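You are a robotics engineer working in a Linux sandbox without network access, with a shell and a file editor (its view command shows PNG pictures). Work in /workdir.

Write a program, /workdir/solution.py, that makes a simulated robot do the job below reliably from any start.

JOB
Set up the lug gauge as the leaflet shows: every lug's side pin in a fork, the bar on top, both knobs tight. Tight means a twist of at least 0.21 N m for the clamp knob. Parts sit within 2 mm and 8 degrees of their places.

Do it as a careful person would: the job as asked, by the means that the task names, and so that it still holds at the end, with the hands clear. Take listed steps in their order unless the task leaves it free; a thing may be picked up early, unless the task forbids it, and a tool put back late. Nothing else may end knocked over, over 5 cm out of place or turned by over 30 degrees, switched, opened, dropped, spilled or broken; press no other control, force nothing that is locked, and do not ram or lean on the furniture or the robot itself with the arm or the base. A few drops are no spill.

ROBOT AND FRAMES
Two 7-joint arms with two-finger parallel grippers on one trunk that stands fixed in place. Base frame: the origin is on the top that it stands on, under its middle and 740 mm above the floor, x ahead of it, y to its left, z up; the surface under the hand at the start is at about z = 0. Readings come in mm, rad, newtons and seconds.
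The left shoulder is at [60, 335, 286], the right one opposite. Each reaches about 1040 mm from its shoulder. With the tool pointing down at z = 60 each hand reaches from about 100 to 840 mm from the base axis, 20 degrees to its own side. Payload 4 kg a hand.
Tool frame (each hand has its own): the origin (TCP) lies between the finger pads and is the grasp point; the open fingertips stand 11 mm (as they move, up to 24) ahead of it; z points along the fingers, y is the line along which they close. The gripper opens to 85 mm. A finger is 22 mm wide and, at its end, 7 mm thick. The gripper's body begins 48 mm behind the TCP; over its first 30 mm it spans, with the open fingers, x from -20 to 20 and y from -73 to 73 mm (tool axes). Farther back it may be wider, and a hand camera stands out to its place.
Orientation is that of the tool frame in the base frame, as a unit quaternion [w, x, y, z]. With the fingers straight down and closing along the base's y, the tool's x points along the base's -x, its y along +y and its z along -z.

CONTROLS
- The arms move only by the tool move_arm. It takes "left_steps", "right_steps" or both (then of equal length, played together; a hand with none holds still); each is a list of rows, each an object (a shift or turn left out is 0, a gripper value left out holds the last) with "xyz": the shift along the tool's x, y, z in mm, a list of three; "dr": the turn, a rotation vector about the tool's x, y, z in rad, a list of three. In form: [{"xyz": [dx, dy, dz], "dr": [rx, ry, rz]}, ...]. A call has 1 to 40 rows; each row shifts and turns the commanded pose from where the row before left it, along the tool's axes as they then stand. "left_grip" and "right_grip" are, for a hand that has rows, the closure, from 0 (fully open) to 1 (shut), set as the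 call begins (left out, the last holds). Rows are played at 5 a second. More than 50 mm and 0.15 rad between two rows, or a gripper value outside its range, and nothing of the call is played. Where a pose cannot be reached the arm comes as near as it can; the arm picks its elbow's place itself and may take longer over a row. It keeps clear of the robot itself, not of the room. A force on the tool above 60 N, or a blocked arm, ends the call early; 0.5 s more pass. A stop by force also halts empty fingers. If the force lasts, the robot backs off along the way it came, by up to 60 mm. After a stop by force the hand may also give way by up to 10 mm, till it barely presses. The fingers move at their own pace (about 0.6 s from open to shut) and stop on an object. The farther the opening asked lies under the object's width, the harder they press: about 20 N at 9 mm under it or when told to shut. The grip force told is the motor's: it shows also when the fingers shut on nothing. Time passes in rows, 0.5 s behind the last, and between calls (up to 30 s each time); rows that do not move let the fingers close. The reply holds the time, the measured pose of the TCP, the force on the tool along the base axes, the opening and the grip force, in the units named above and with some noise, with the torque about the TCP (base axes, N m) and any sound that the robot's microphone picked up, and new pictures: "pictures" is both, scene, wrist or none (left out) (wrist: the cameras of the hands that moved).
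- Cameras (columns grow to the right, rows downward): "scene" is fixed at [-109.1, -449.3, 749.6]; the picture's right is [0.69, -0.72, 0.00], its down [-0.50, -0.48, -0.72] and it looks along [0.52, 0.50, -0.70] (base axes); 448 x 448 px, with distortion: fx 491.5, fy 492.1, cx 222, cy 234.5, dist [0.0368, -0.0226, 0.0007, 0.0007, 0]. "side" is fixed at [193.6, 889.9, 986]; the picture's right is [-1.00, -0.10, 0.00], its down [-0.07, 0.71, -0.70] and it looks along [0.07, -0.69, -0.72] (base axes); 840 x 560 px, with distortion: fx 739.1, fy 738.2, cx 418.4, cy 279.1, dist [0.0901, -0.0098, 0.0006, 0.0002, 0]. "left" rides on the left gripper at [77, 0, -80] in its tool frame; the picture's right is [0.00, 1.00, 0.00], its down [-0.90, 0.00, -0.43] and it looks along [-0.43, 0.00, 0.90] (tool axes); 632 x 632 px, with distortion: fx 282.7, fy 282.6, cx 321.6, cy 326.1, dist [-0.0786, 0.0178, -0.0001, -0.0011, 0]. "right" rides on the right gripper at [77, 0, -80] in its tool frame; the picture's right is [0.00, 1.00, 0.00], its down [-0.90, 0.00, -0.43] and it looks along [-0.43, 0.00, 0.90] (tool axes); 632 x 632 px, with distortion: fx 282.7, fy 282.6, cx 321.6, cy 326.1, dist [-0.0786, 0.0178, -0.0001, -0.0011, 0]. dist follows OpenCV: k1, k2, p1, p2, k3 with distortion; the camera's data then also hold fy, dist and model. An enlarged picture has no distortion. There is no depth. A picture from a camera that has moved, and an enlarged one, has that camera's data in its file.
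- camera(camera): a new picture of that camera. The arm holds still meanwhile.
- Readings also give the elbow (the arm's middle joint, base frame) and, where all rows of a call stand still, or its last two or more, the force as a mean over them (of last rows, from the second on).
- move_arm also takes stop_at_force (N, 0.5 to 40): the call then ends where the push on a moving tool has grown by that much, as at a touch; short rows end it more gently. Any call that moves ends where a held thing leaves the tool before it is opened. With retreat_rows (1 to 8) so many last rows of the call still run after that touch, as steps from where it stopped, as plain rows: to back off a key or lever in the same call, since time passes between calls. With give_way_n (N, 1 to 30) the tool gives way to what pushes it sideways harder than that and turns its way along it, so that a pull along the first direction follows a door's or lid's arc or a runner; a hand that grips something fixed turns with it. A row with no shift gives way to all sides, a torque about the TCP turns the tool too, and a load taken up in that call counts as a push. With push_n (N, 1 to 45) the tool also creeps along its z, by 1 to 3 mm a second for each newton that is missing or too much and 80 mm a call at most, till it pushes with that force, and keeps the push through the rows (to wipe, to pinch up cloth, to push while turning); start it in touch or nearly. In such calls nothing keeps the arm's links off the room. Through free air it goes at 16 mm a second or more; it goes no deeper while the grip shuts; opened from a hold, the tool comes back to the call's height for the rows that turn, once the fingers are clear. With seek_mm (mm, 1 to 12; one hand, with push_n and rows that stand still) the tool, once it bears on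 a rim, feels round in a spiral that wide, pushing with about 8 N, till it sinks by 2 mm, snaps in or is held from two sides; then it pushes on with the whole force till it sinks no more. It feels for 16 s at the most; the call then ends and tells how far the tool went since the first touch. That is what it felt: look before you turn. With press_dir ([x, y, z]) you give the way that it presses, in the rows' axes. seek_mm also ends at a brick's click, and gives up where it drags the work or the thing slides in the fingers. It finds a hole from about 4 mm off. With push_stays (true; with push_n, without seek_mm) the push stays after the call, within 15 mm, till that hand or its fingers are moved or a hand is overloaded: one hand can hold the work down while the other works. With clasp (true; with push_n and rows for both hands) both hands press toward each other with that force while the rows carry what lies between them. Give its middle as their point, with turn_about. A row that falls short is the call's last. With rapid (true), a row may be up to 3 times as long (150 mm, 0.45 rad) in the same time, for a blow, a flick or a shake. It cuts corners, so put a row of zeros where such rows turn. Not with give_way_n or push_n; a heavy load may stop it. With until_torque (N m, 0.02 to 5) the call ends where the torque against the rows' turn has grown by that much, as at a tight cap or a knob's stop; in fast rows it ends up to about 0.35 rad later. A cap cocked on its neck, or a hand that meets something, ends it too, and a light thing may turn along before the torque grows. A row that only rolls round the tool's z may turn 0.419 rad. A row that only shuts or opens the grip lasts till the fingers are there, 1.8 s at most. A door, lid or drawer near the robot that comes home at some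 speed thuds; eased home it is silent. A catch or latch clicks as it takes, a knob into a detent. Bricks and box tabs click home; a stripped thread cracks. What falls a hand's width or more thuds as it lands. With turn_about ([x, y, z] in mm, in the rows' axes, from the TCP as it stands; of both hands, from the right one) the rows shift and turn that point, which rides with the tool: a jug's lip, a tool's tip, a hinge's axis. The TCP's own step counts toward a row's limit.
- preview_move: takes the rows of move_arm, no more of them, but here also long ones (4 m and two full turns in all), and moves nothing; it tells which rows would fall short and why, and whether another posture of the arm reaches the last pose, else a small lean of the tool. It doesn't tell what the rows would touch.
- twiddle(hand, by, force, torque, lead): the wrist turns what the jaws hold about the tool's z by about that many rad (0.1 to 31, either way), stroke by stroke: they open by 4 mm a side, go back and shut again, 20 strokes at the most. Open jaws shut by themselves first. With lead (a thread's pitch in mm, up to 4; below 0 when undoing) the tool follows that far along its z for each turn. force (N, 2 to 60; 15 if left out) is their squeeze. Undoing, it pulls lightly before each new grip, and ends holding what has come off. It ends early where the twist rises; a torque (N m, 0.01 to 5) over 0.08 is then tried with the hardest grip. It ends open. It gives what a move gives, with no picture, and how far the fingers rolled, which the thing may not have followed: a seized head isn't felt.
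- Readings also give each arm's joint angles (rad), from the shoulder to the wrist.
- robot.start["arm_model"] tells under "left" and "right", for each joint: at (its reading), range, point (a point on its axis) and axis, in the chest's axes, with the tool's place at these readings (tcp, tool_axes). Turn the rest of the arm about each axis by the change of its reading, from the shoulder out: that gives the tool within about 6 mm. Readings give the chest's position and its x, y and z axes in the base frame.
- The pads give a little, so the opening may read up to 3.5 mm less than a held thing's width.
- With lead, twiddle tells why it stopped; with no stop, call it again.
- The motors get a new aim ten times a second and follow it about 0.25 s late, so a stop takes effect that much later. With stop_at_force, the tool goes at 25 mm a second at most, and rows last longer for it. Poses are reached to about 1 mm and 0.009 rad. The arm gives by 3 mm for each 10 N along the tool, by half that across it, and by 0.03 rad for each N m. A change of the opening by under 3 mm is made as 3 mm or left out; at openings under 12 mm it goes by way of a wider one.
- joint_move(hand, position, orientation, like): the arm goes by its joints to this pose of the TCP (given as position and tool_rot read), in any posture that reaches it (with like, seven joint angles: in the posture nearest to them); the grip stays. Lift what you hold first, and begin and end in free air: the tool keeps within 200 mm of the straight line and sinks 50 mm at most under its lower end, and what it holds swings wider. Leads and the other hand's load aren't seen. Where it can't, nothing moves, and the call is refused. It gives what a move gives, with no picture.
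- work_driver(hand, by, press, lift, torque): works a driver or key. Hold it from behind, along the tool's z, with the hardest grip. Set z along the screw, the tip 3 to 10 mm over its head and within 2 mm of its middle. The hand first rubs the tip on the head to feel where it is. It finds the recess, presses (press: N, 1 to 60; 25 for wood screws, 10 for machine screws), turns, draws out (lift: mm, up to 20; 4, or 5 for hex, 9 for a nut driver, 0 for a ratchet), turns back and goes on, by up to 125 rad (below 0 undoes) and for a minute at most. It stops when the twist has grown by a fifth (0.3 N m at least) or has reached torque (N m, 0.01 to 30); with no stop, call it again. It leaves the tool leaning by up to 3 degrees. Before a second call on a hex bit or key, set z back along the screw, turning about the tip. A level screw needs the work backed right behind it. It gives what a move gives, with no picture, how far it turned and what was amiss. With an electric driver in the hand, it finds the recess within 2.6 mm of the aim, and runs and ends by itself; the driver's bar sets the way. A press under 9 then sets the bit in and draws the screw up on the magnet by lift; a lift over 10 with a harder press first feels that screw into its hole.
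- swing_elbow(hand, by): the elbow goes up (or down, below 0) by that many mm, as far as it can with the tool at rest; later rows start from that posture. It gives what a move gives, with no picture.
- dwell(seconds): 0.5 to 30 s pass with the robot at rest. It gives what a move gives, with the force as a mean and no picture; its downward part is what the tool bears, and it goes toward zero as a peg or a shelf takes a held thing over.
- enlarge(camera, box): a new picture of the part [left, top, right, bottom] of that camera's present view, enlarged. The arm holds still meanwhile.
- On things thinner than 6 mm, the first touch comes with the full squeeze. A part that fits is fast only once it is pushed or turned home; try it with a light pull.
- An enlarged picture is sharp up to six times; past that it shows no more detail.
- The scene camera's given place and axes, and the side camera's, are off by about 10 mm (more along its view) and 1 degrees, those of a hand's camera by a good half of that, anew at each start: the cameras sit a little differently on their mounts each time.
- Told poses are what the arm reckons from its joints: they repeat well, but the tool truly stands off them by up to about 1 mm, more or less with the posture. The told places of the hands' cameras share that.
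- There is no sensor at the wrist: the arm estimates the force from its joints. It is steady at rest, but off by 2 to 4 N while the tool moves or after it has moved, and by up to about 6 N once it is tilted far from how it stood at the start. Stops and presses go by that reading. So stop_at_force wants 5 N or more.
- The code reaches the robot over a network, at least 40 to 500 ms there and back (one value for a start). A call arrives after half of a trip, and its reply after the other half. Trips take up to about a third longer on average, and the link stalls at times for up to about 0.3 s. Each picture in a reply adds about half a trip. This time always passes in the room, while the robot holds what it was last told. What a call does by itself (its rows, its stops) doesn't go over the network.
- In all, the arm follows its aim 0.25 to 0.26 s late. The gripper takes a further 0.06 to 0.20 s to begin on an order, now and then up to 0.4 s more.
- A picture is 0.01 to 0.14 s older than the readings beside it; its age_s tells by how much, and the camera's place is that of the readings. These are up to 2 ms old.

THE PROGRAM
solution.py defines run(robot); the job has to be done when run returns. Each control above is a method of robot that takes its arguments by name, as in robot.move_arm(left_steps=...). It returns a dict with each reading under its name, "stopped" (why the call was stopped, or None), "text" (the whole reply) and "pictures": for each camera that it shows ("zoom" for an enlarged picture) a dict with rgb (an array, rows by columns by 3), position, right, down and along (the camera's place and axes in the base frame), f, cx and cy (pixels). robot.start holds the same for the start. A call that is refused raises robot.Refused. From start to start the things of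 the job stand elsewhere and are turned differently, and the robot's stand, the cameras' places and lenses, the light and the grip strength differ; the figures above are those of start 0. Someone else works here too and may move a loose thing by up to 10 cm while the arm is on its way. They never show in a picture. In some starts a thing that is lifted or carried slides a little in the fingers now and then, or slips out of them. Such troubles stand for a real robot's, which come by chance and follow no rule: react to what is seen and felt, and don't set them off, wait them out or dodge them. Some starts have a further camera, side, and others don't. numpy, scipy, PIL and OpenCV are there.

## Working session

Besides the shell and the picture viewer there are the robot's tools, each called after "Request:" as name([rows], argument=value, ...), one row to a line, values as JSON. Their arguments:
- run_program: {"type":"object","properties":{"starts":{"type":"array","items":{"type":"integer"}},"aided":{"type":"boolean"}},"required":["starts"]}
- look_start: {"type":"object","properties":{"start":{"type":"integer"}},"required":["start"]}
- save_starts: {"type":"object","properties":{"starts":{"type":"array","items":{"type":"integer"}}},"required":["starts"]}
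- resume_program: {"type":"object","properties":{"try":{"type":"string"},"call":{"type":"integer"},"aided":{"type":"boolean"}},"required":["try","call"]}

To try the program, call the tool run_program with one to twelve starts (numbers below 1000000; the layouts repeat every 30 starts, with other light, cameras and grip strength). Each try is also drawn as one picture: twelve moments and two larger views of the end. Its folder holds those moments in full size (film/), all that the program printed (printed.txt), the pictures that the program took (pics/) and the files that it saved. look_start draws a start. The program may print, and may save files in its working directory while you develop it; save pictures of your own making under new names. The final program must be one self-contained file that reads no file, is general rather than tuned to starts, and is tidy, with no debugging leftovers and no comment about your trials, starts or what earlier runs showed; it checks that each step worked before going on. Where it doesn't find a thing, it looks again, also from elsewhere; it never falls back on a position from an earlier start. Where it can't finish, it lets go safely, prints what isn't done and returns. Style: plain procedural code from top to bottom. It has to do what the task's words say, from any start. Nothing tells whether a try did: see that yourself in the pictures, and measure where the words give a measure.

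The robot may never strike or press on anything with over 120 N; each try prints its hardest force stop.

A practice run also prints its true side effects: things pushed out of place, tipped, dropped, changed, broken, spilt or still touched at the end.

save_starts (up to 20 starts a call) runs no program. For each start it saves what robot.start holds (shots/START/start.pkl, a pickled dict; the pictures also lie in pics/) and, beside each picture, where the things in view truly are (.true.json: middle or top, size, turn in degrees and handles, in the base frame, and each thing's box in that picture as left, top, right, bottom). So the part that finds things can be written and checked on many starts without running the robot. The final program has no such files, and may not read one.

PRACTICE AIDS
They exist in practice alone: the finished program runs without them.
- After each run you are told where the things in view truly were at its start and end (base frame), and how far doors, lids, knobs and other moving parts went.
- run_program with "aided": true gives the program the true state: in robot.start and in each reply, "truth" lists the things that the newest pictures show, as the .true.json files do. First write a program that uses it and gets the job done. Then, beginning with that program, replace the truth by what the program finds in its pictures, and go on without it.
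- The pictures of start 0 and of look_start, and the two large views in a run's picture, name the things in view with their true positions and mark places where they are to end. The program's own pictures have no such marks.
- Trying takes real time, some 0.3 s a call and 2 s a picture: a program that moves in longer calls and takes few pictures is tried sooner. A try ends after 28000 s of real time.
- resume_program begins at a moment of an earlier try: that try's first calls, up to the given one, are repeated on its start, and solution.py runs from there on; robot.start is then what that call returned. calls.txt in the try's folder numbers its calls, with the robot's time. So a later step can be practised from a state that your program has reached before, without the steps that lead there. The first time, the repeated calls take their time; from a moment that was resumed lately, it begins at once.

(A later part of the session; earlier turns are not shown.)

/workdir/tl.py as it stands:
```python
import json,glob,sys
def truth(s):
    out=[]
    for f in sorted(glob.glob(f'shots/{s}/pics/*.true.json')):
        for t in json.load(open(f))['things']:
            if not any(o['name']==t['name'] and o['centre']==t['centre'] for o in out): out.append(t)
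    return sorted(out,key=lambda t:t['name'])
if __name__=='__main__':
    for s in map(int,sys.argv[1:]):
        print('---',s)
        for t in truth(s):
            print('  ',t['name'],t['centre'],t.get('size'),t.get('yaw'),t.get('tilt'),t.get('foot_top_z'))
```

View /workdir/pics/scenes0.png

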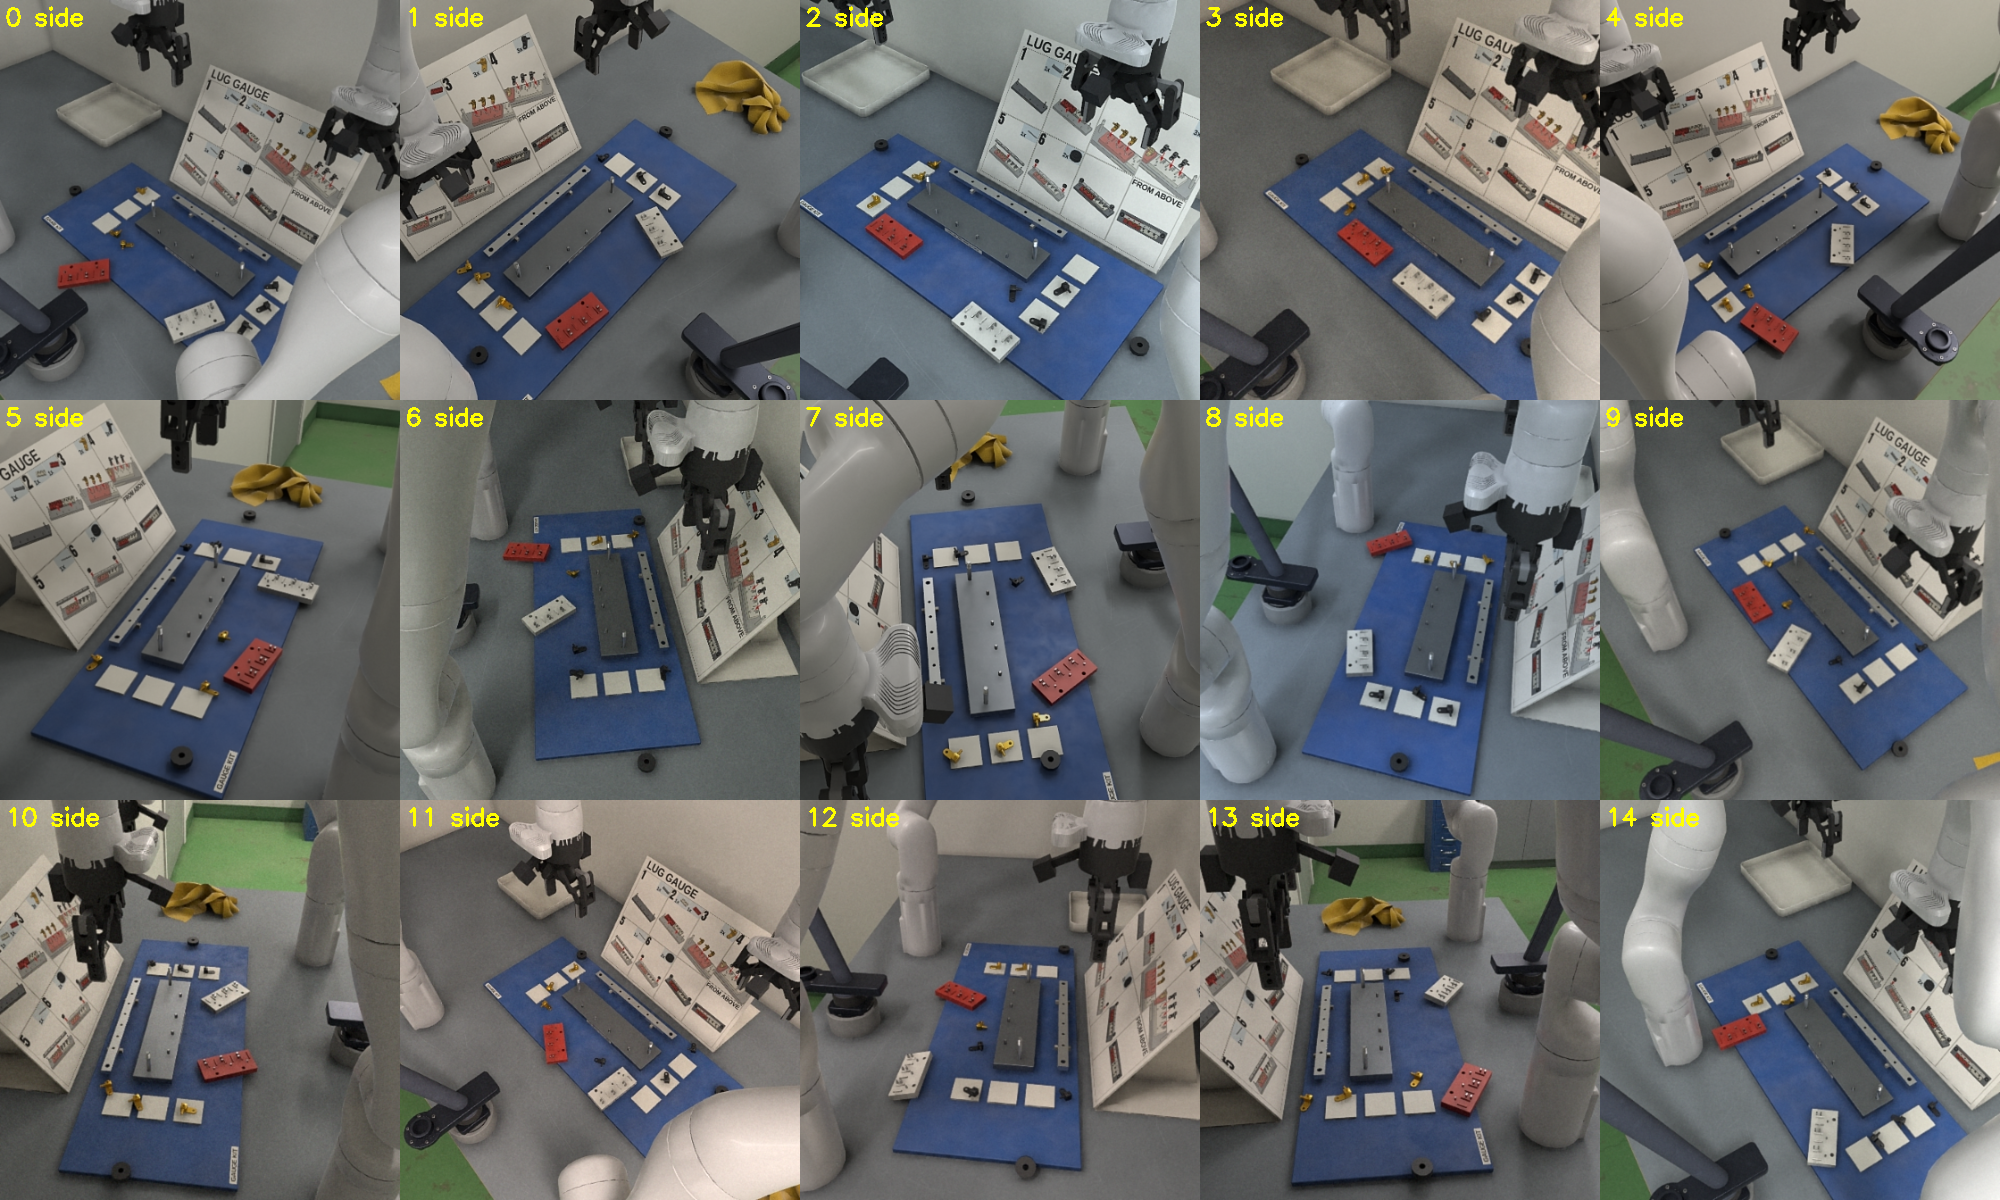

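```bash
cd /workdir; python3 -c "
from tl import truth
for s in range(30):
    T=truth(s)
    b=[t for t in T if t['name']=='gauge base'][0]
    l=[t for t in T if t['name']=='gauge leaflet'][0]
    print(s,'base',b['centre'][:2],b['yaw'],'leaf',l['centre'][:2],'tilts',[(t['name'][-4:],t['tilt']) for t in T if t.get('tilt')], 'blocks',[(t['centre'],t['yaw']) for t in T if 'nest' in t['name']], [t['name'] for t in T if t['name'].split()[-1] not in ('knob','bar','base','board','leaflet','block','lug')], len(T))
"
```

```text
0 base [335.0, -20.0] -90.0 leaf [569.0, -20.0] tilts [('lock', 7)] blocks [([139.0, 101.0, 16.0], 140.0), ([213.0, -143.0, 20.0], -23.0)] ['yellow cloth'] 15
1 base [361.0, 8.0] -85.0 leaf [620.0, 48.0] tilts [('knob', 15)] blocks [([224.0, 111.0, 20.0], 88.0), ([253.0, -125.0, 20.0], -16.0)] [] 14
2 base [385.0, 130.0] -90.0 leaf [614.0, 33.0] tilts [] blocks [([279.0, 238.0, 20.0], 88.0), ([231.0, -22.0, 20.0], -93.0)] ['white tray'] 15
3 base [383.0, -3.0] -92.0 leaf [620.0, -20.0] tilts [] blocks [([278.0, 75.0, 20.0], -92.0), ([273.0, -74.0, 20.0], -92.0)] [] 14
4 base [320.0, -10.0] -92.0 leaf [570.0, -20.0] tilts [] blocks [([163.0, 163.0, 20.0], -168.0), ([199.0, -82.0, 20.0], 132.0)] [] 14
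5 base [384.0, 49.0] -90.0 leaf [627.0, -3.0] tilts [(' lug', 22)] blocks [([249.0, 145.0, 20.0], 78.0), ([247.0, -77.0, 20.0], 176.0)] ['yellow cloth'] 15
6 base [335.0, 30.0] -90.0 leaf [570.0, 30.0] tilts [('lock', 8), (' lug', 16), (' lug', 30)] blocks [([154.0, 214.0, 18.0], 162.0), ([203.0, 8.0, 20.0], -146.0)] [] 14
7 base [335.0, 130.0] -90.0 leaf [572.0, 96.0] tilts [] blocks [([208.0, 223.0, 20.0], -148.0), ([183.0, -6.0, 20.0], 102.0)] ['white tray'] 15
8 base [325.0, 14.0] -92.0 leaf [577.0, 45.0] tilts [('knob', 17), ('lock', 10), (' lug', 26)] blocks [([167.0, 245.0, 20.0], -151.0), ([187.0, -96.0, 20.0], -75.0)] [] 14
9 base [385.0, 180.0] -90.0 leaf [620.0, 180.0] tilts [('knob', 18), (' lug', 27)] blocks [([252.0, 280.0, 20.0], 86.0), ([254.0, 131.0, 20.0], -155.0)] ['yellow cloth'] 15
10 base [387.0, -6.0] -90.0 leaf [629.0, -35.0] tilts [(' lug', 14)] blocks [([253.0, 84.0, 20.0], -157.0), ([269.0, -119.0, 20.0], -133.0)] ['yellow cloth'] 15
11 base [385.0, -20.0] -90.0 leaf [625.0, -37.0] tilts [(' lug', 16)] blocks [([248.0, 28.0, 20.0], 57.0), ([271.0, -153.0, 20.0], 177.0)] ['yellow cloth'] 15
12 base [335.0, 30.0] -90.0 leaf [570.0, 30.0] tilts [('knob', 44), ('lock', 16)] blocks [([200.0, 102.0, 20.0], 151.0), ([157.0, -147.0, 17.0], 89.0)] ['white tray'] 15
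13 base [329.0, 78.0] -91.0 leaf [570.0, 80.0] tilts [('lock', 12)] blocks [([174.0, 259.0, 20.0], 57.0), ([161.0, -38.0, 20.0], 57.0)] ['white tray'] 15
14 base [320.0, 140.0] -90.0 leaf [571.0, 117.0] tilts [(' lug', 12), (' lug', 16), (' lug', 25)] blocks [([179.0, 292.0, 20.0], 176.0), ([200.0, 3.0, 20.0], 53.0)] ['white tray'] 15
15 base [385.0, -20.0] -90.0 leaf [620.0, -20.0] tilts [('lock', 9), (' lug', 17)] blocks [([206.0, 92.0, 18.0], 6.0), ([277.0, -95.0, 20.0], -90.0)] [] 14
16 base [331.0, 19.0] -90.0 leaf [573.0, 38.0] tilts [('lock', 16), (' lug', 24)] blocks [([160.0, 224.0, 18.0], -96.0), ([227.0, -23.0, 20.0], -180.0)] ['yellow cloth'] 15
17 base [385.0, -20.0] -90.0 leaf [623.0, -85.0] tilts [(' lug', 12), (' lug', 12), (' lug', 32)] blocks [([278.0, 55.0, 20.0], -90.0), ([254.0, -51.0, 20.0], -2.0)] [] 14
18 base [285.0, 80.0] -90.0 leaf [532.0, 31.0] tilts [('lock', 9)] blocks [([112.0, 217.0, 19.0], -39.0), ([167.0, 18.0, 20.0], 158.0)] ['white tray'] 15
19 base [337.0, 33.0] -89.0 leaf [570.0, 30.0] tilts [(' lug', 13)] blocks [([179.0, 202.0, 20.0], -75.0), ([199.0, -65.0, 20.0], 90.0)] [] 14
20 base [335.0, -70.0] -90.0 leaf [571.0, -72.0] tilts [(' lug', 28)] blocks [([171.0, 128.0, 20.0], 13.0), ([234.0, -164.0, 20.0], -59.0)] [] 14
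21 base [335.0, 30.0] -90.0 leaf [570.0, 30.0] tilts [('lock', 18), (' lug', 90)] blocks [([167.0, 149.0, 19.0], -99.0), ([171.0, -150.0, 20.0], 109.0)] ['white tray'] 15
22 base [285.0, 30.0] -90.0 leaf [522.0, 18.0] tilts [('lock', 10)] blocks [([93.0, 179.0, 15.0], 80.0), ([125.0, -94.0, 20.0], 94.0)] [] 14
23 base [373.0, -7.0] -93.0 leaf [620.0, -20.0] tilts [(' lug', 10)] blocks [([225.0, 237.0, 20.0], -173.0), ([263.0, -32.0, 20.0], 70.0)] [] 14
24 base [335.0, 30.0] -90.0 leaf [570.0, -1.0] tilts [('lock', 7)] blocks [([139.0, 143.0, 16.0], 140.0), ([196.0, -39.0, 20.0], -72.0)] [] 14
25 base [335.0, 30.0] -90.0 leaf [573.0, 48.0] tilts [('lock', 15), (' lug', 21)] blocks [([162.0, 143.0, 18.0], -80.0), ([190.0, -147.0, 20.0], -78.0)] ['yellow cloth'] 15
26 base [387.0, -8.0] -90.0 leaf [621.0, -77.0] tilts [] blocks [([253.0, 98.0, 20.0], 17.0), ([250.0, -33.0, 20.0], -38.0)] [] 14
27 base [382.0, -29.0] -91.0 leaf [622.0, -3.0] tilts [('lock', 9)] blocks [([200.0, 129.0, 17.0], 118.0), ([232.0, -160.0, 20.0], 33.0)] ['yellow cloth'] 15
28 base [338.0, 44.0] -90.0 leaf [578.0, 5.0] tilts [] blocks [([200.0, 190.0, 20.0], -81.0), ([202.0, -117.0, 20.0], 92.0)] [] 14
29 base [313.0, 23.0] 87.0 leaf [577.0, 52.0] tilts [('lock', 11), (' lug', 10)] blocks [([167.0, 208.0, 18.0], 116.0), ([232.0, -36.0, 20.0], -90.0)] [] 14
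```

```bash
cd /workdir; cat > lib0.py <<'EOF'
import numpy as np, cv2, pickle
from scipy.spatial.transform import Rotation as Rot
def qmat(q): return Rot.from_quat([q[1],q[2],q[3],q[0]]).as_matrix()
def Rz(a): return Rot.from_rotvec([0,0,a]).as_matrix()
DOWN=np.diag([-1.,1,-1])
S={}
def pose(h):
    r=S['last']; return np.array(r[h+'_position'],float), qmat(r[h+'_tool_rot'])
def rows_to(p0,R0,p1,R1,step=45,ang=0.14):
    rv=Rot.from_matrix(R0.T@R1).as_rotvec()
    n=max(1,int(np.ceil(np.linalg.norm(p1-p0)/step)),int(np.ceil(np.linalg.norm(rv)/ang)))
    rows=[];R=R0
    for i in range(n):
        rows.append({'xyz':(R.T@(p1-p0)/n).tolist(),'dr':(rv/n).tolist()})
        R=R@Rot.from_rotvec(rv/n).as_matrix()
    return rows
def go(robot,h,p,R,**kw):
    p0,R0=pose(h)
    rows=rows_to(p0,R0,np.array(p,float),R)
    r=robot.move_arm(**{h+'_steps':rows},**kw); S['last']=r
    p2,R2=pose(h)
    print(h,'goal',np.round(p,1),'got',p2,'ang err',np.round(Rot.from_matrix(R2.T@R).as_rotvec(),4),r['stopped'],r[h+'_wrist_force'],r['time_s'])
    return r
CAMP=np.array([77.,0,-80]); 
def cam_pose(target,dist,tilt,az):
    """tool pose so that the camera looks at target from dist; view direction tilt from vertical toward azimuth az"""
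    R=Rz(az)@Rot.from_rotvec([0,-(tilt-np.arctan2(.43,.903)),0]).as_matrix()@DOWN
    al=R@np.array([-.43,0,.903])
    return np.array(target)-al*dist-R@CAMP,R
def save(name,pic):
    cv2.imwrite(name+'.png',pic['rgb'][...,::-1]); pickle.dump(pic,open(name+'.pkl','wb'))
EOF
cat > ex1.py <<'EOF'
def run(robot):
    S['last']=robot.start
    print(robot.start.get('truth'))
    go(robot,'right',[350,-420,330],DOWN)
    p,R=cam_pose([569,-20,133],330,np.radians(50),0)
    print(p)
    go(robot,'left',p,R)
    r=robot.camera(camera='left'); print(r['text']); save('leaf',r['pictures']['left'])
    k=0
    for y0 in (160,310):
        for x0 in (110,210,310,410):
            r=robot.enlarge(camera='left',box=[x0,y0,x0+130,y0+130]); save(f'leaf{k}',r['pictures']['zoom']); k+=1
    print(r['text'],{a:b for a,b in r['pictures']['zoom'].items() if a!='rgb'},r['pictures']['zoom']['rgb'].shape)
EOF
cat lib0.py ex1.py > solution.py
```

```text
(no output)
```

Request:
run_program(starts=[0], aided=true)

```text
start 0: the program ran to its end; ended at 5 s after 11 calls; force stops 0; side effects: none; picture: runs/004_start0/film.png
truly, at the start (base frame, mm): gauge base middle [335.0, -20.0, 42.0], turned -90.0 degrees; plated lug middle [247.0, 92.0, 18.0], turned -46.0 degrees; plated lug middle [257.0, 142.0, 18.0], turned 98.0 degrees; plated lug middle [390.0, 203.0, 22.0], turned 88.0 degrees; nest block middle [139.0, 101.0, 16.0], turned 140.0 degrees; plated lug middle [372.0, -206.0, 22.0], turned 137.0 degrees; plated lug middle [322.0, -225.0, 22.0], turned 160.0 degrees; plated lug middle [262.0, -225.0, 22.0], turned -174.0 degrees; nest block middle [213.0, -143.0, 20.0], turned -23.0 degrees; gauge bar middle [422.0, -20.0, 23.0], turned -90.0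 degrees; clamp knob middle [279.0, 326.0, 8.0], turned 0.0 degrees; clamp knob middle [429.0, -274.0, 18.0], turned -16.0 degrees; gauge leaflet middle [569.0, -20.0, 133.0], turned -90.0 degrees; gauge kit board middle [310.0, -20.0, 9.0], turned -90.0 degrees; yellow cloth middle [319.0, -552.0, 18.0], its own corners [[252.0, -486.0, 1.0], [216.0, -571.0, 21.0], [419.0, -581.0, 3.0], [354.0, -450.0, 1.0]], 34% lying open
truly, at the end (base frame, mm): gauge base middle [335.0, -20.0, 42.0], turned -90.0 degrees; plated lug middle [247.0, 92.0, 18.0], turned -46.0 degrees; plated lug middle [257.0, 142.0, 18.0], turned 98.0 degrees; plated lug middle [390.0, 203.0, 22.0], turned 88.0 degrees; nest block middle [139.0, 101.0, 16.0], turned 140.0 degrees; plated lug middle [372.0, -206.0, 22.0], turned 137.0 degrees; plated lug middle [322.0, -225.0, 22.0], turned 160.0 degrees; plated lug middle [262.0, -225.0, 22.0], turned -174.0 degrees; nest block middle [213.0, -143.0, 20.0], turned -23.0 degrees; gauge bar middle [422.0, -20.0, 23.0], turned -90.0 degrees; clamp knob middle [279.0, 326.0, 8.0], turned 0.0 degrees; clamp knob middle [429.0, -274.0, 18.0], turned -16.0 degrees; gauge leaflet middle [569.0, -20.0, 133.0], turned -90.0 degrees; gauge kit board middle [310.0, -20.0, 9.0], turned -90.0 degrees; yellow cloth middle [319.0, -552.0, 18.0], its own corners [[252.0, -486.0, 1.0], [216.0, -571.0, 21.0], [419.0, -581.0, 3.0], [354.0, -450.0, 1.0]], 34% lying open
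', 'centre': [257.0, 142.0, 18.0], 'size': [27.0, 21.0, 16.0], 'yaw': 98.0, 'tilt': 0, 'foot_top_z': [10.0, 26.0]}, {'name': 'plated lug', 'centre': [390.0, 203.0, 22.0], 'size': [27.0, 21.0, 16.0], 'yaw': 88.0, 'tilt': 0, 'foot_top_z': [14.0, 30.0]}, {'name': 'nest block', 'centre': [139.0, 101.0, 16.0], 'size': [104.0, 49.0, 20.0], 'yaw': 140.0, 'tilt': 7, 'foot_top_z': [0.0, 32.0]}, {'name': 'plated lug', 'centre': [372.0, -206.0, 22.0], 'size': [27.0, 21.0, 16.0], 'yaw': 137.0, 'tilt': 0, 'foot_top_z': [14.0, 30.0]}, {'name': 'plated lug', 'centre': [322.0, -225.0, 22.0], 'size': [27.0, 21.0, 16.0], 'yaw': 160.0, 'tilt': 0, 'foot_top_z': [14.0, 30.0]}, {'name': 'plated lug', 'centre': [262.0, -225.0, 22.0], 'size': [27.0, 21.0, 16.0], 'yaw': -174.0, 'tilt': 0, 'foot_top_z': [14.0, 30.0]}, {'name': 'nest block', 'centre': [213.0, -143.0, 20.0], 'size': [104.0, 49.0, 20.0], 'yaw': -23.0, 'tilt': 0, 'foot_top_z': [10.0, 30.0]}, {'name': 'gauge bar', 'centre': [422.0, -20.0, 23.0], 'size': [280.0, 18.0, 10.0], 'yaw': -90.0, 'tilt': 0, 'foot_top_z': [18.0, 28.0]}, {'name': 'clamp knob', 'centre': [279.0, 326.0, 8.0], 'size': [30.0, 30.0, 15.0], 'yaw': 0.0, 'tilt': 0, 'foot_top_z': [0.0, 15.0]}, {'name': 'clamp knob', 'centre': [429.0, -274.0, 18.0], 'size': [30.0, 30.0, 15.0], 'yaw': -16.0, 'tilt': 0, 'foot_top_z': [10.0, 25.0]}, {'name': 'gauge leaflet', 'centre': [569.0, -20.0, 133.0], 'size': [420.0, 193.0, 265.0], 'yaw': -90.0, 'tilt': 0, 'foot_top_z': [0.0, 265.0]}, {'name': 'gauge kit board', 'centre': [310.0, -20.0, 9.0], 'size': [660.0, 280.0, 18.0], 'yaw': -90.0, 'tilt': 0, 'foot_top_z': [0.0, 18.0]}, {'name': 'yellow cloth', 'centre': [319.0, -552.0, 18.0], 'corners': [[445.0, -598.0, 11.0], [426.0, -484.0, 18.0], [207.0, -527.0, 5.0], [228.0, -593.0, 1.0]], 'top_z':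 64.0, 'own_corners': [[252.0, -486.0, 1.0], [216.0, -571.0, 21.0], [419.0, -581.0, 3.0], [354.0, -450.0, 1.0]], 'lies_open': 0.34}]
right goal [ 350 -420  330] got [ 348.7 -419.9  330.1] ang err [0.004 0.004 0.   ] None [-1.6, -1.4, -0.3] 1.8
[419.43487984 -20.         304.35321687]
left goal [419.4 -20.  304.4] got [418.8 -19.  303.8] ang err [ 0.0035 -0.0009 -0.0028] None [2.4, 2.1, -0.2] 3.3
taken
4.44 times; it has an f, cx and cy of its own {'position': array([316.5, -19.4, 344. ]), 'right': array([0.0032, 1.    , 0.001 ]), 'down': array([ 0.6416, -0.0027,  0.767 ]), 'along': array([ 0.767 , -0.0018, -0.6416]), 'f': 1254.2, 'cx': -396.0, 'cy': 85.4, 'age_s': 0.107} (632, 632, 3)
```

```bash
cd /workdir; ls -R runs/004_start0 | head -80; cat runs/004_start0/calls.txt
```

```text
runs/004_start0:
calls.txt
film
film.png
leaf.pkl
leaf.png
leaf0.pkl
leaf0.png
leaf1.pkl
leaf1.png
leaf2.pkl
leaf2.png
leaf3.pkl
leaf3.png
leaf4.pkl
leaf4.png
leaf5.pkl
leaf5.png
leaf6.pkl
leaf6.png
leaf7.pkl
leaf7.png
pics
printed.txt
solution.py

runs/004_start0/film:
00_0s.png
01_0s.png
02_0s.png
03_5s.png
04_5s.png
05_5s.png
06_5s.png
07_5s.png
08_5s.png
09_5s.png
10_5s.png
11_5s.png

runs/004_start0/pics:
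000_left.json
000_left.png
000_right.json
000_right.png
000_scene.json
000_scene.png
000_side.json
000_side.png
003_left.json
003_left.png
004_zoom.json
004_zoom.png
005_zoom.json
005_zoom.png
006_zoom.json
006_zoom.png
007_zoom.json
007_zoom.png
008_zoom.json
008_zoom.png
009_zoom.json
009_zoom.png
010_zoom.json
010_zoom.png
012_zoom.json
012_zoom.png
1 1.8 s move_arm
2 3.3 s move_arm
3 3.5 s camera
4 3.7 s enlarge
5 3.9 s enlarge
6 4.1 s enlarge
7 4.4 s enlarge
8 4.6 s enlarge
9 4.8 s enlarge
10 5.0 s enlarge
11 5.3 s enlarge
```

View /workdir/runs/004_start0/film.png

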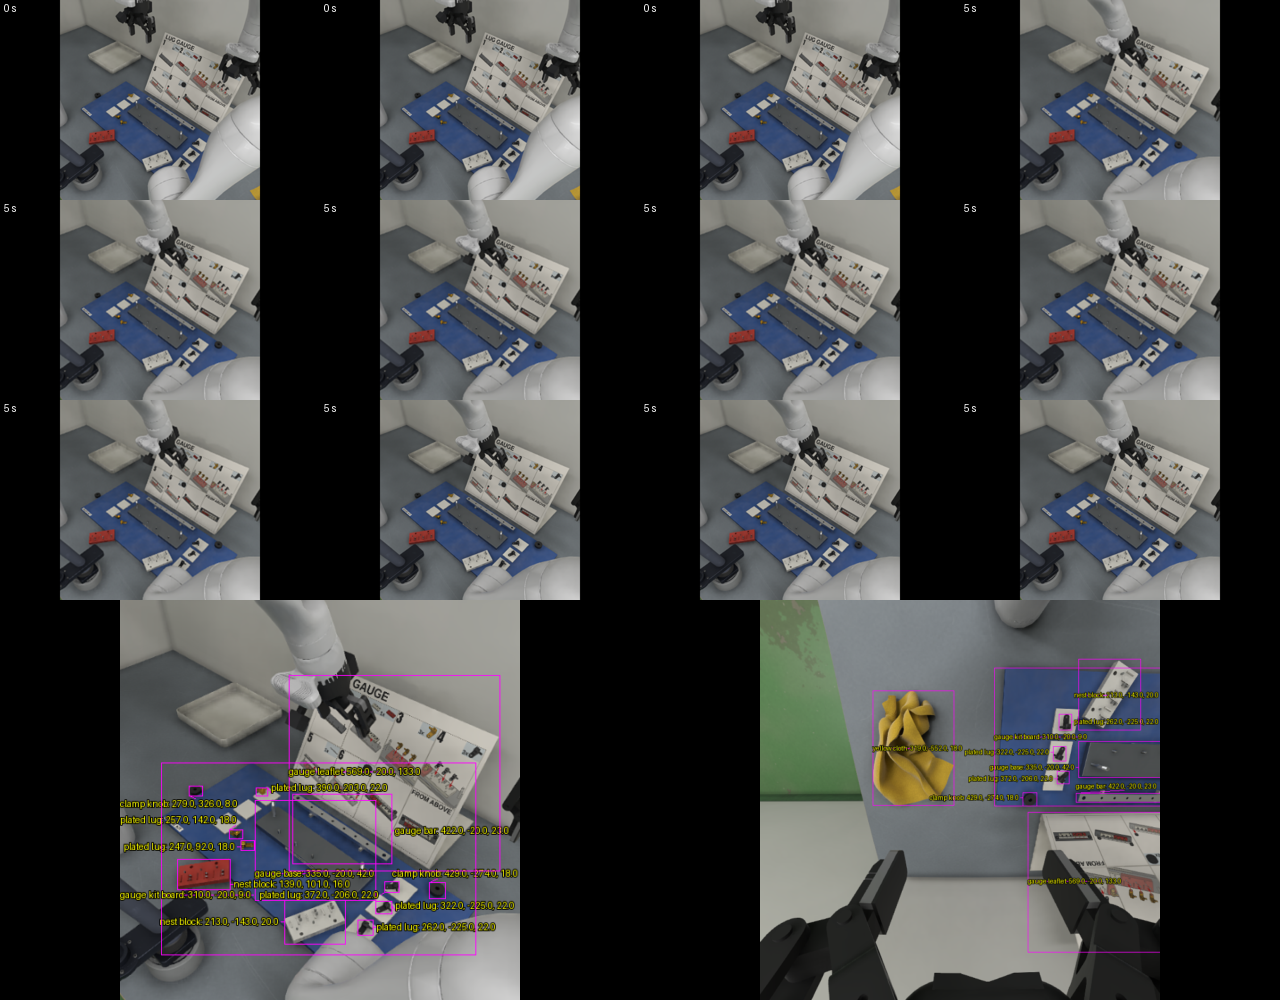

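```bash
cd /workdir/runs/004_start0; python3 -c "
import cv2,numpy as np
im=cv2.imread('leaf.png')[::-1,::-1]
cv2.imwrite('../../pics/a.png',cv2.resize(im,None,fx=2,fy=2,interpolation=cv2.INTER_CUBIC))
ims=[cv2.imread(f'leaf{k}.png') for k in range(8)]
g=np.vstack([np.hstack([i[:,:486] for i in ims[:3]]+[ims[3]]),np.hstack([i[:,:486] for i in ims[4:7]]+[ims[7]])])[::-1,::-1]
cv2.imwrite('../../pics/b.png',g)
"
```

```text
(no output)
```

View /workdir/pics/b.png

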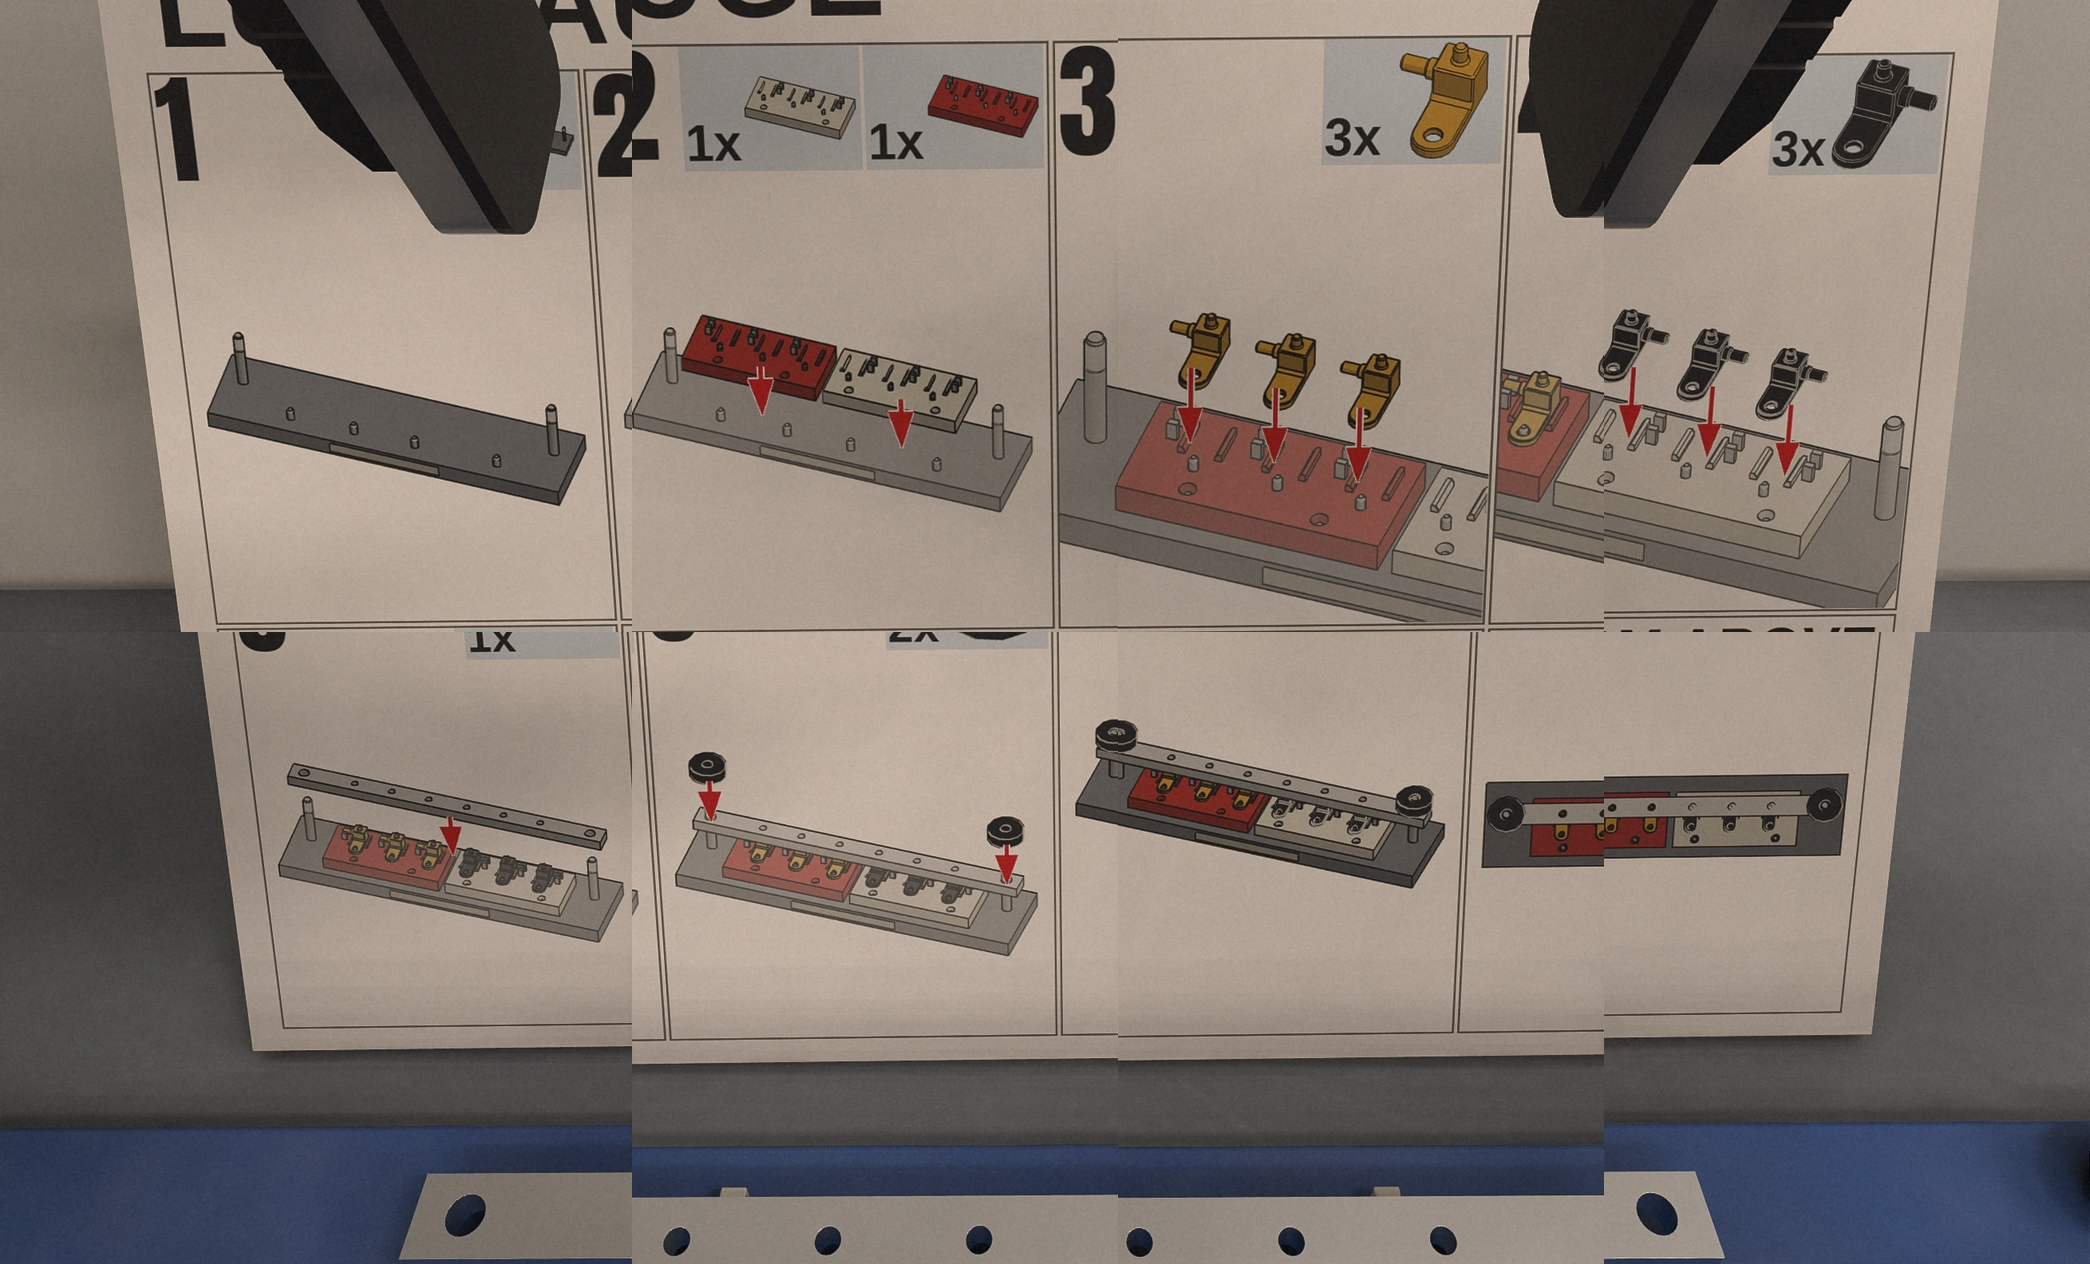

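View /workdir/pics/a.png

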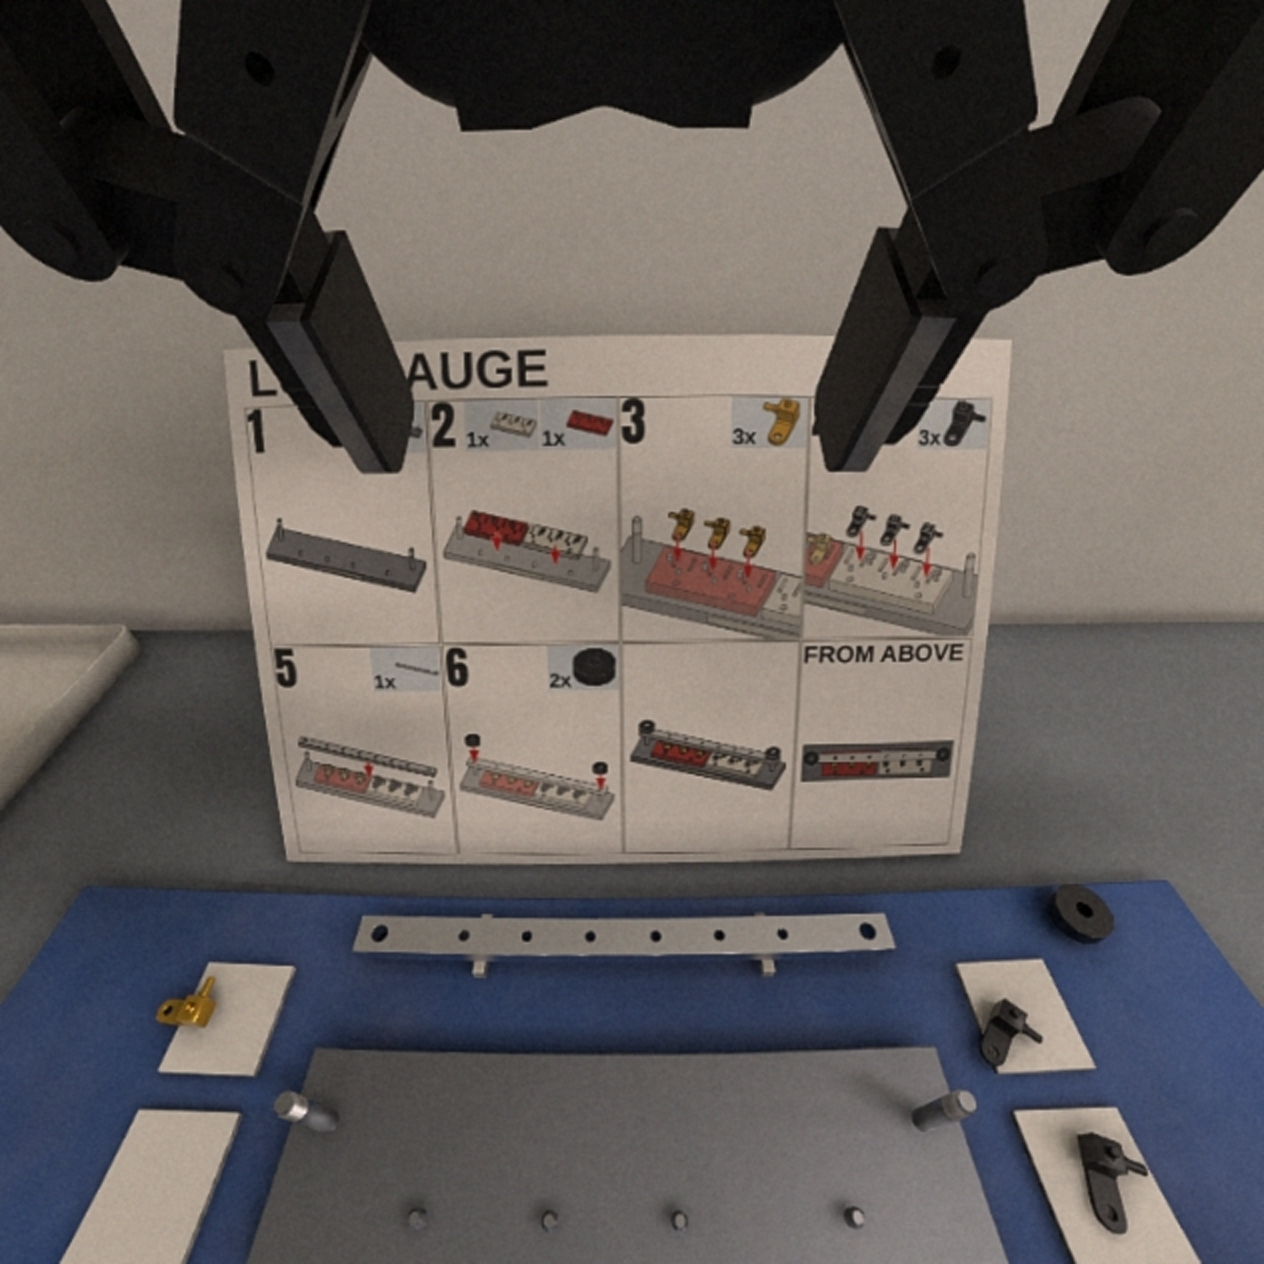

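```bash
cd /workdir; cat >> lib0.py <<'EOF'
def project(pic,P):
    P=np.atleast_2d(P)-pic['position']
    x=P@pic['right']/(P@pic['along']); y=P@pic['down']/(P@pic['along'])
    if 'dist' in pic:
        k1,k2,p1,p2,k3=pic['dist']; r2=x*x+y*y; g=1+k1*r2+k2*r2*r2+k3*r2**3
        x,y=x*g+2*p1*x*y+p2*(r2+2*x*x),y*g+p1*(r2+2*y*y)+2*p2*x*y
    return np.c_[pic['f']*x+pic['cx'],pic.get('fy',pic['f'])*y+pic['cy']]
def goto(robot,h,p,R,grip=None):
    kw={} if grip is None else {h+'_grip':grip}
    p0,R0=pose(h)
    rows=rows_to(p0,R0,np.array(p,float),R)+[{'xyz':[0,0,0]}]*2
    r=robot.move_arm(**{h+'_steps':rows},**kw); S['last']=r
    p2,R2=pose(h)
    print(h,np.round(p,1),'err',np.round(p2-p,1),np.round(Rot.from_matrix(R2.T@R).as_rotvec(),4),r['stopped'],r[h+'_wrist_force'],r['time_s'],r[h+'_joint angles'])
    return r
def shot(robot,h,name,target,half):
    c=dict(robot.start['pictures'][h]); p,R=pose(h)
    c.update(position=p+R@CAMP,right=R@[0,1,0],down=R@[-.903,0,-.43],along=R@[-.43,0,.903])
    u=project(c,target)[0]; d=np.linalg.norm(c['position']-target); w=max(53,half*c['f']/d)
    u=np.clip(u,w,632-w)
    r=robot.enlarge(camera=h,box=[int(u[0]-w),int(u[1]-w),int(u[0]-w)+int(2*w),int(u[1]-w)+int(2*w)])
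    pic=r['pictures']['zoom']; pic['tp']=p; pic['tR']=R; pic['hand']=h; pic['width']=S['last'][h+'_width']
    save(name,pic)
EOF
cat > ex2.py <<'EOF'
def run(robot):
    S['last']=robot.start
    goto(robot,'left',[350,420,330],DOWN)
    h='right'
    for name,t,half,dist in (('white',[213,-143,22],62,150),('black',[322,-225,22],22,135),('knob',[429,-274,18],22,140)):
        k=0
        for az,tilt in ((0,5),(0,25),(0,45),(80,45),(150,40),(-80,45),(-140,45)):
            if name=='knob' and abs(az)>100: continue
            p,R=cam_pose(t,dist+(20 if tilt>30 else 0),np.radians(tilt),np.radians(az))
            p0,R0=pose(h)
            if az==-80:
                goto(robot,h,[300,-200,200],DOWN)
            goto(robot,h,p,R)
            shot(robot,h,f'{name}{k}',t,half); k+=1
        goto(robot,h,[300,-200,200],DOWN)
    goto(robot,'right',[350,-420,330],DOWN)
    h='left'
    goto(robot,h,[300,200,200],DOWN)
    for name,t,half,dist in (('red',[139,101,18],62,160),('gold',[257,142,18],22,145),('stud',[345,107,45],45,170)):
        k=0
        for az,tilt in ((0,5),(0,25),(80,45),(150,40),(-80,45),(-140,45)):
            if name=='red' and abs(az)<70 and tilt>10: continue
            p,R=cam_pose(t,dist+(20 if tilt>30 else 0),np.radians(tilt),np.radians(az))
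            if az==-80:
                goto(robot,h,[300,200,200],DOWN)
            goto(robot,h,p,R)
            shot(robot,h,f'{name}{k}',t,half); k+=1
        goto(robot,h,[300,200,200],DOWN)
EOF
cat lib0.py ex2.py > solution.py
```

```text
(no output)
```

Request:
run_program(starts=[0])

```text
start 0: the program ran to its end; ended at 153 s after 87 calls; force stops 0; side effects: none; picture: runs/005_start0/film.png
truly, at the start (base frame, mm): gauge base middle [335.0, -20.0, 42.0], turned -90.0 degrees; plated lug middle [247.0, 92.0, 18.0], turned -46.0 degrees; plated lug middle [257.0, 142.0, 18.0], turned 98.0 degrees; plated lug middle [390.0, 203.0, 22.0], turned 88.0 degrees; nest block middle [139.0, 101.0, 16.0], turned 140.0 degrees; plated lug middle [372.0, -206.0, 22.0], turned 137.0 degrees; plated lug middle [322.0, -225.0, 22.0], turned 160.0 degrees; plated lug middle [262.0, -225.0, 22.0], turned -174.0 degrees; nest block middle [213.0, -143.0, 20.0], turned -23.0 degrees; gauge bar middle [422.0, -20.0, 23.0], turned -90.0 degrees; clamp knob middle [279.0, 326.0, 8.0], turned 0.0 degrees; clamp knob middle [429.0, -274.0, 18.0], turned -16.0 degrees; gauge leaflet middle [569.0, -20.0, 133.0], turned -90.0 degrees; gauge kit board middle [310.0, -20.0, 9.0], turned -90.0 degrees; yellow cloth middle [319.0, -552.0, 18.0], its own corners [[252.0, -486.0, 1.0], [216.0, -571.0, 21.0], [419.0, -581.0, 3.0], [354.0, -450.0, 1.0]], 34% lying open
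truly, at the end (base frame, mm): gauge base middle [335.0, -20.0, 42.0], turned -90.0 degrees; plated lug middle [247.0, 92.0, 18.0], turned -46.0 degrees; plated lug middle [257.0, 142.0, 18.0], turned 98.0 degrees; plated lug middle [390.0, 203.0, 22.0], turned 88.0 degrees; nest block middle [139.0, 101.0, 16.0], turned 140.0 degrees; plated lug middle [372.0, -206.0, 22.0], turned 137.0 degrees; plated lug middle [322.0, -225.0, 22.0], turned 160.0 degrees; plated lug middle [262.0, -225.0, 22.0], turned -174.0 degrees; nest block middle [213.0, -143.0, 20.0], turned -23.0 degrees; gauge bar middle [422.0, -20.0, 23.0], turned -90.0 degrees; clamp knob middle [279.0, 326.0, 8.0], turned 0.0 degrees; clamp knob middle [377.0, -310.0, 18.0], turned -18.0 degrees; gauge kit board middle [310.0, -20.0, 9.0], turned -90.0 degrees; yellow cloth middle [319.0, -552.0, 18.0], its own corners [[252.0, -486.0, 1.0], [216.0, -571.0, 21.0], [419.0, -581.0, 3.0], [354.0, -450.0, 1.0]], 34% lying open; gauge leaflet middle [569.0, -20.0, 133.0], turned -90.0 degrees
00] err [-0.1 -0.1 -0.4] [ 0.002  0.004 -0.004] None [0.0, 1.2, 1.5] 102.0 [-0.613, 0.264, -1.299, 2.155, 0.323, 0.935, 2.272]
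left [288.5 142.   60.6] err [0.2 0.  0.1] [-0.0016 -0.0027 -0.0023] None [-1.2, 0.9, -0.2] 103.9 [-0.093, 0.845, -0.906, 2.03, 0.52, 0.894, 2.03]
left [272.1 142.   68.8] err [-0.1 -0.1  1. ] [0.002  0.0001 0.002 ] None [0.5, 1.7, -0.5] 105.8 [0.154, 0.543, -0.75, 2.327, 0.752, 0.532, 1.632]
left [254.  124.9  85. ] err [-0.2 -0.2 -0.4] [ 0.004   0.0011 -0.0015] None [1.0, 0.7, 0.1] 109.3 [0.826, 0.536, -0.297, 2.128, 0.476, 0.843, 0.26]
left [266.9 136.3  86.3] err [ 0.5 -0.4 -0.2] [ 0.0007 -0.0027 -0.0007] None [-0.6, 0.0, 0.7] 112.4 [0.607, 0.499, -0.122, 2.11, 0.012, 0.782, -0.208]
left [300 200 200] err [-0.6  0.2  0.1] [-0.006  0.002  0.   ] None [-0.4, 0.3, -0.7] 117.5 [-0.166, 0.101, -0.7, 2.166, 0.079, 0.894, 2.562]
left [254.  159.1  85. ] err [11.6 10.9 29.5] [ 0.0558 -0.0801  0.3553] None [0.5, 0.8, 0.5] 120.0 [-0.428, 0.346, -1.059, 2.527, 0.555, 0.271, 3.081]
left [270.3 153.2  85. ] err [-2.3  3.4  7.6] [ 0.0896 -0.0114  0.3103] None [-0.4, 0.7, 0.3] 123.3 [-0.155, 1.899, -2.396, 2.342, 1.206, 2.054, 3.061]
left [300 200 200] err [-0.3 -0.7 -0.5] [ 0.006  0.006 -0.002] None [-0.5, 0.7, -0.8] 127.8 [-0.449, 1.058, -1.986, 2.159, 0.927, 1.597, 1.316]
left [374.4 107.  112.5] err [-0.5  0.1  0.4] [-0.0039 -0.0008 -0.0007] None [-0.4, 1.5, 0.4] 129.6 [-0.19, 1.382, -1.674, 1.674, 1.012, 1.669, 1.606]
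left [349.5 107.  118.5] err [ 0.3  0.5 -0.1] [-0.002  -0.0059  0.002 ] None [0.5, 1.5, 0.1] 131.5 [-0.171, 1.216, -1.688, 2.014, 1.189, 1.515, 1.285]
left [338.9  72.5 129.7] err [-0.6 -0.4  0.2] [-0.0036  0.0046  0.0027] None [1.9, 0.7, -0.2] 135.0 [0.251, 0.962, -1.251, 1.775, 0.972, 1.539, -0.065]
left [368.8  93.2 132.5] err [-0.2 -0.  -0.8] [-0.0042  0.0026 -0.002 ] None [-1.0, 0.9, 0.0] 138.1 [0.005, 0.89, -1.119, 1.684, 0.677, 1.33, -0.784]
left [300 200 200] err [0.2 0.2 0.5] [-0.008 -0.002  0.004] None [0.3, -0.1, 0.1] 143.2 [-0.41, 1.152, -2.065, 2.157, 0.948, 1.698, 1.241]
left [338.9 141.5 129.7] err [ 0.5  0.2 -0.6] [ 0.0028 -0.0054 -0.0041] None [-0.2, 0.1, 1.3] 146.5 [-0.391, 1.553, -2.117, 2.306, 1.363, 1.674, 2.588]
left [371.9 129.5 129.7] err [-20.2   7.   -0.3] [ 0.2058 -0.0006  0.5738] None [0.5, 2.6, 0.8] 148.4 [-0.211, 1.815, -2.395, 2.147, 1.344, 2.049, 3.058]
left [300 200 200] err [-0.1  0.2  0.4] [ 0.002  0.    -0.004] None [0.7, 0.4, 0.5] 152.5 [-0.464, 1.047, -1.977, 2.154, 0.918, 1.583, 1.34]
```

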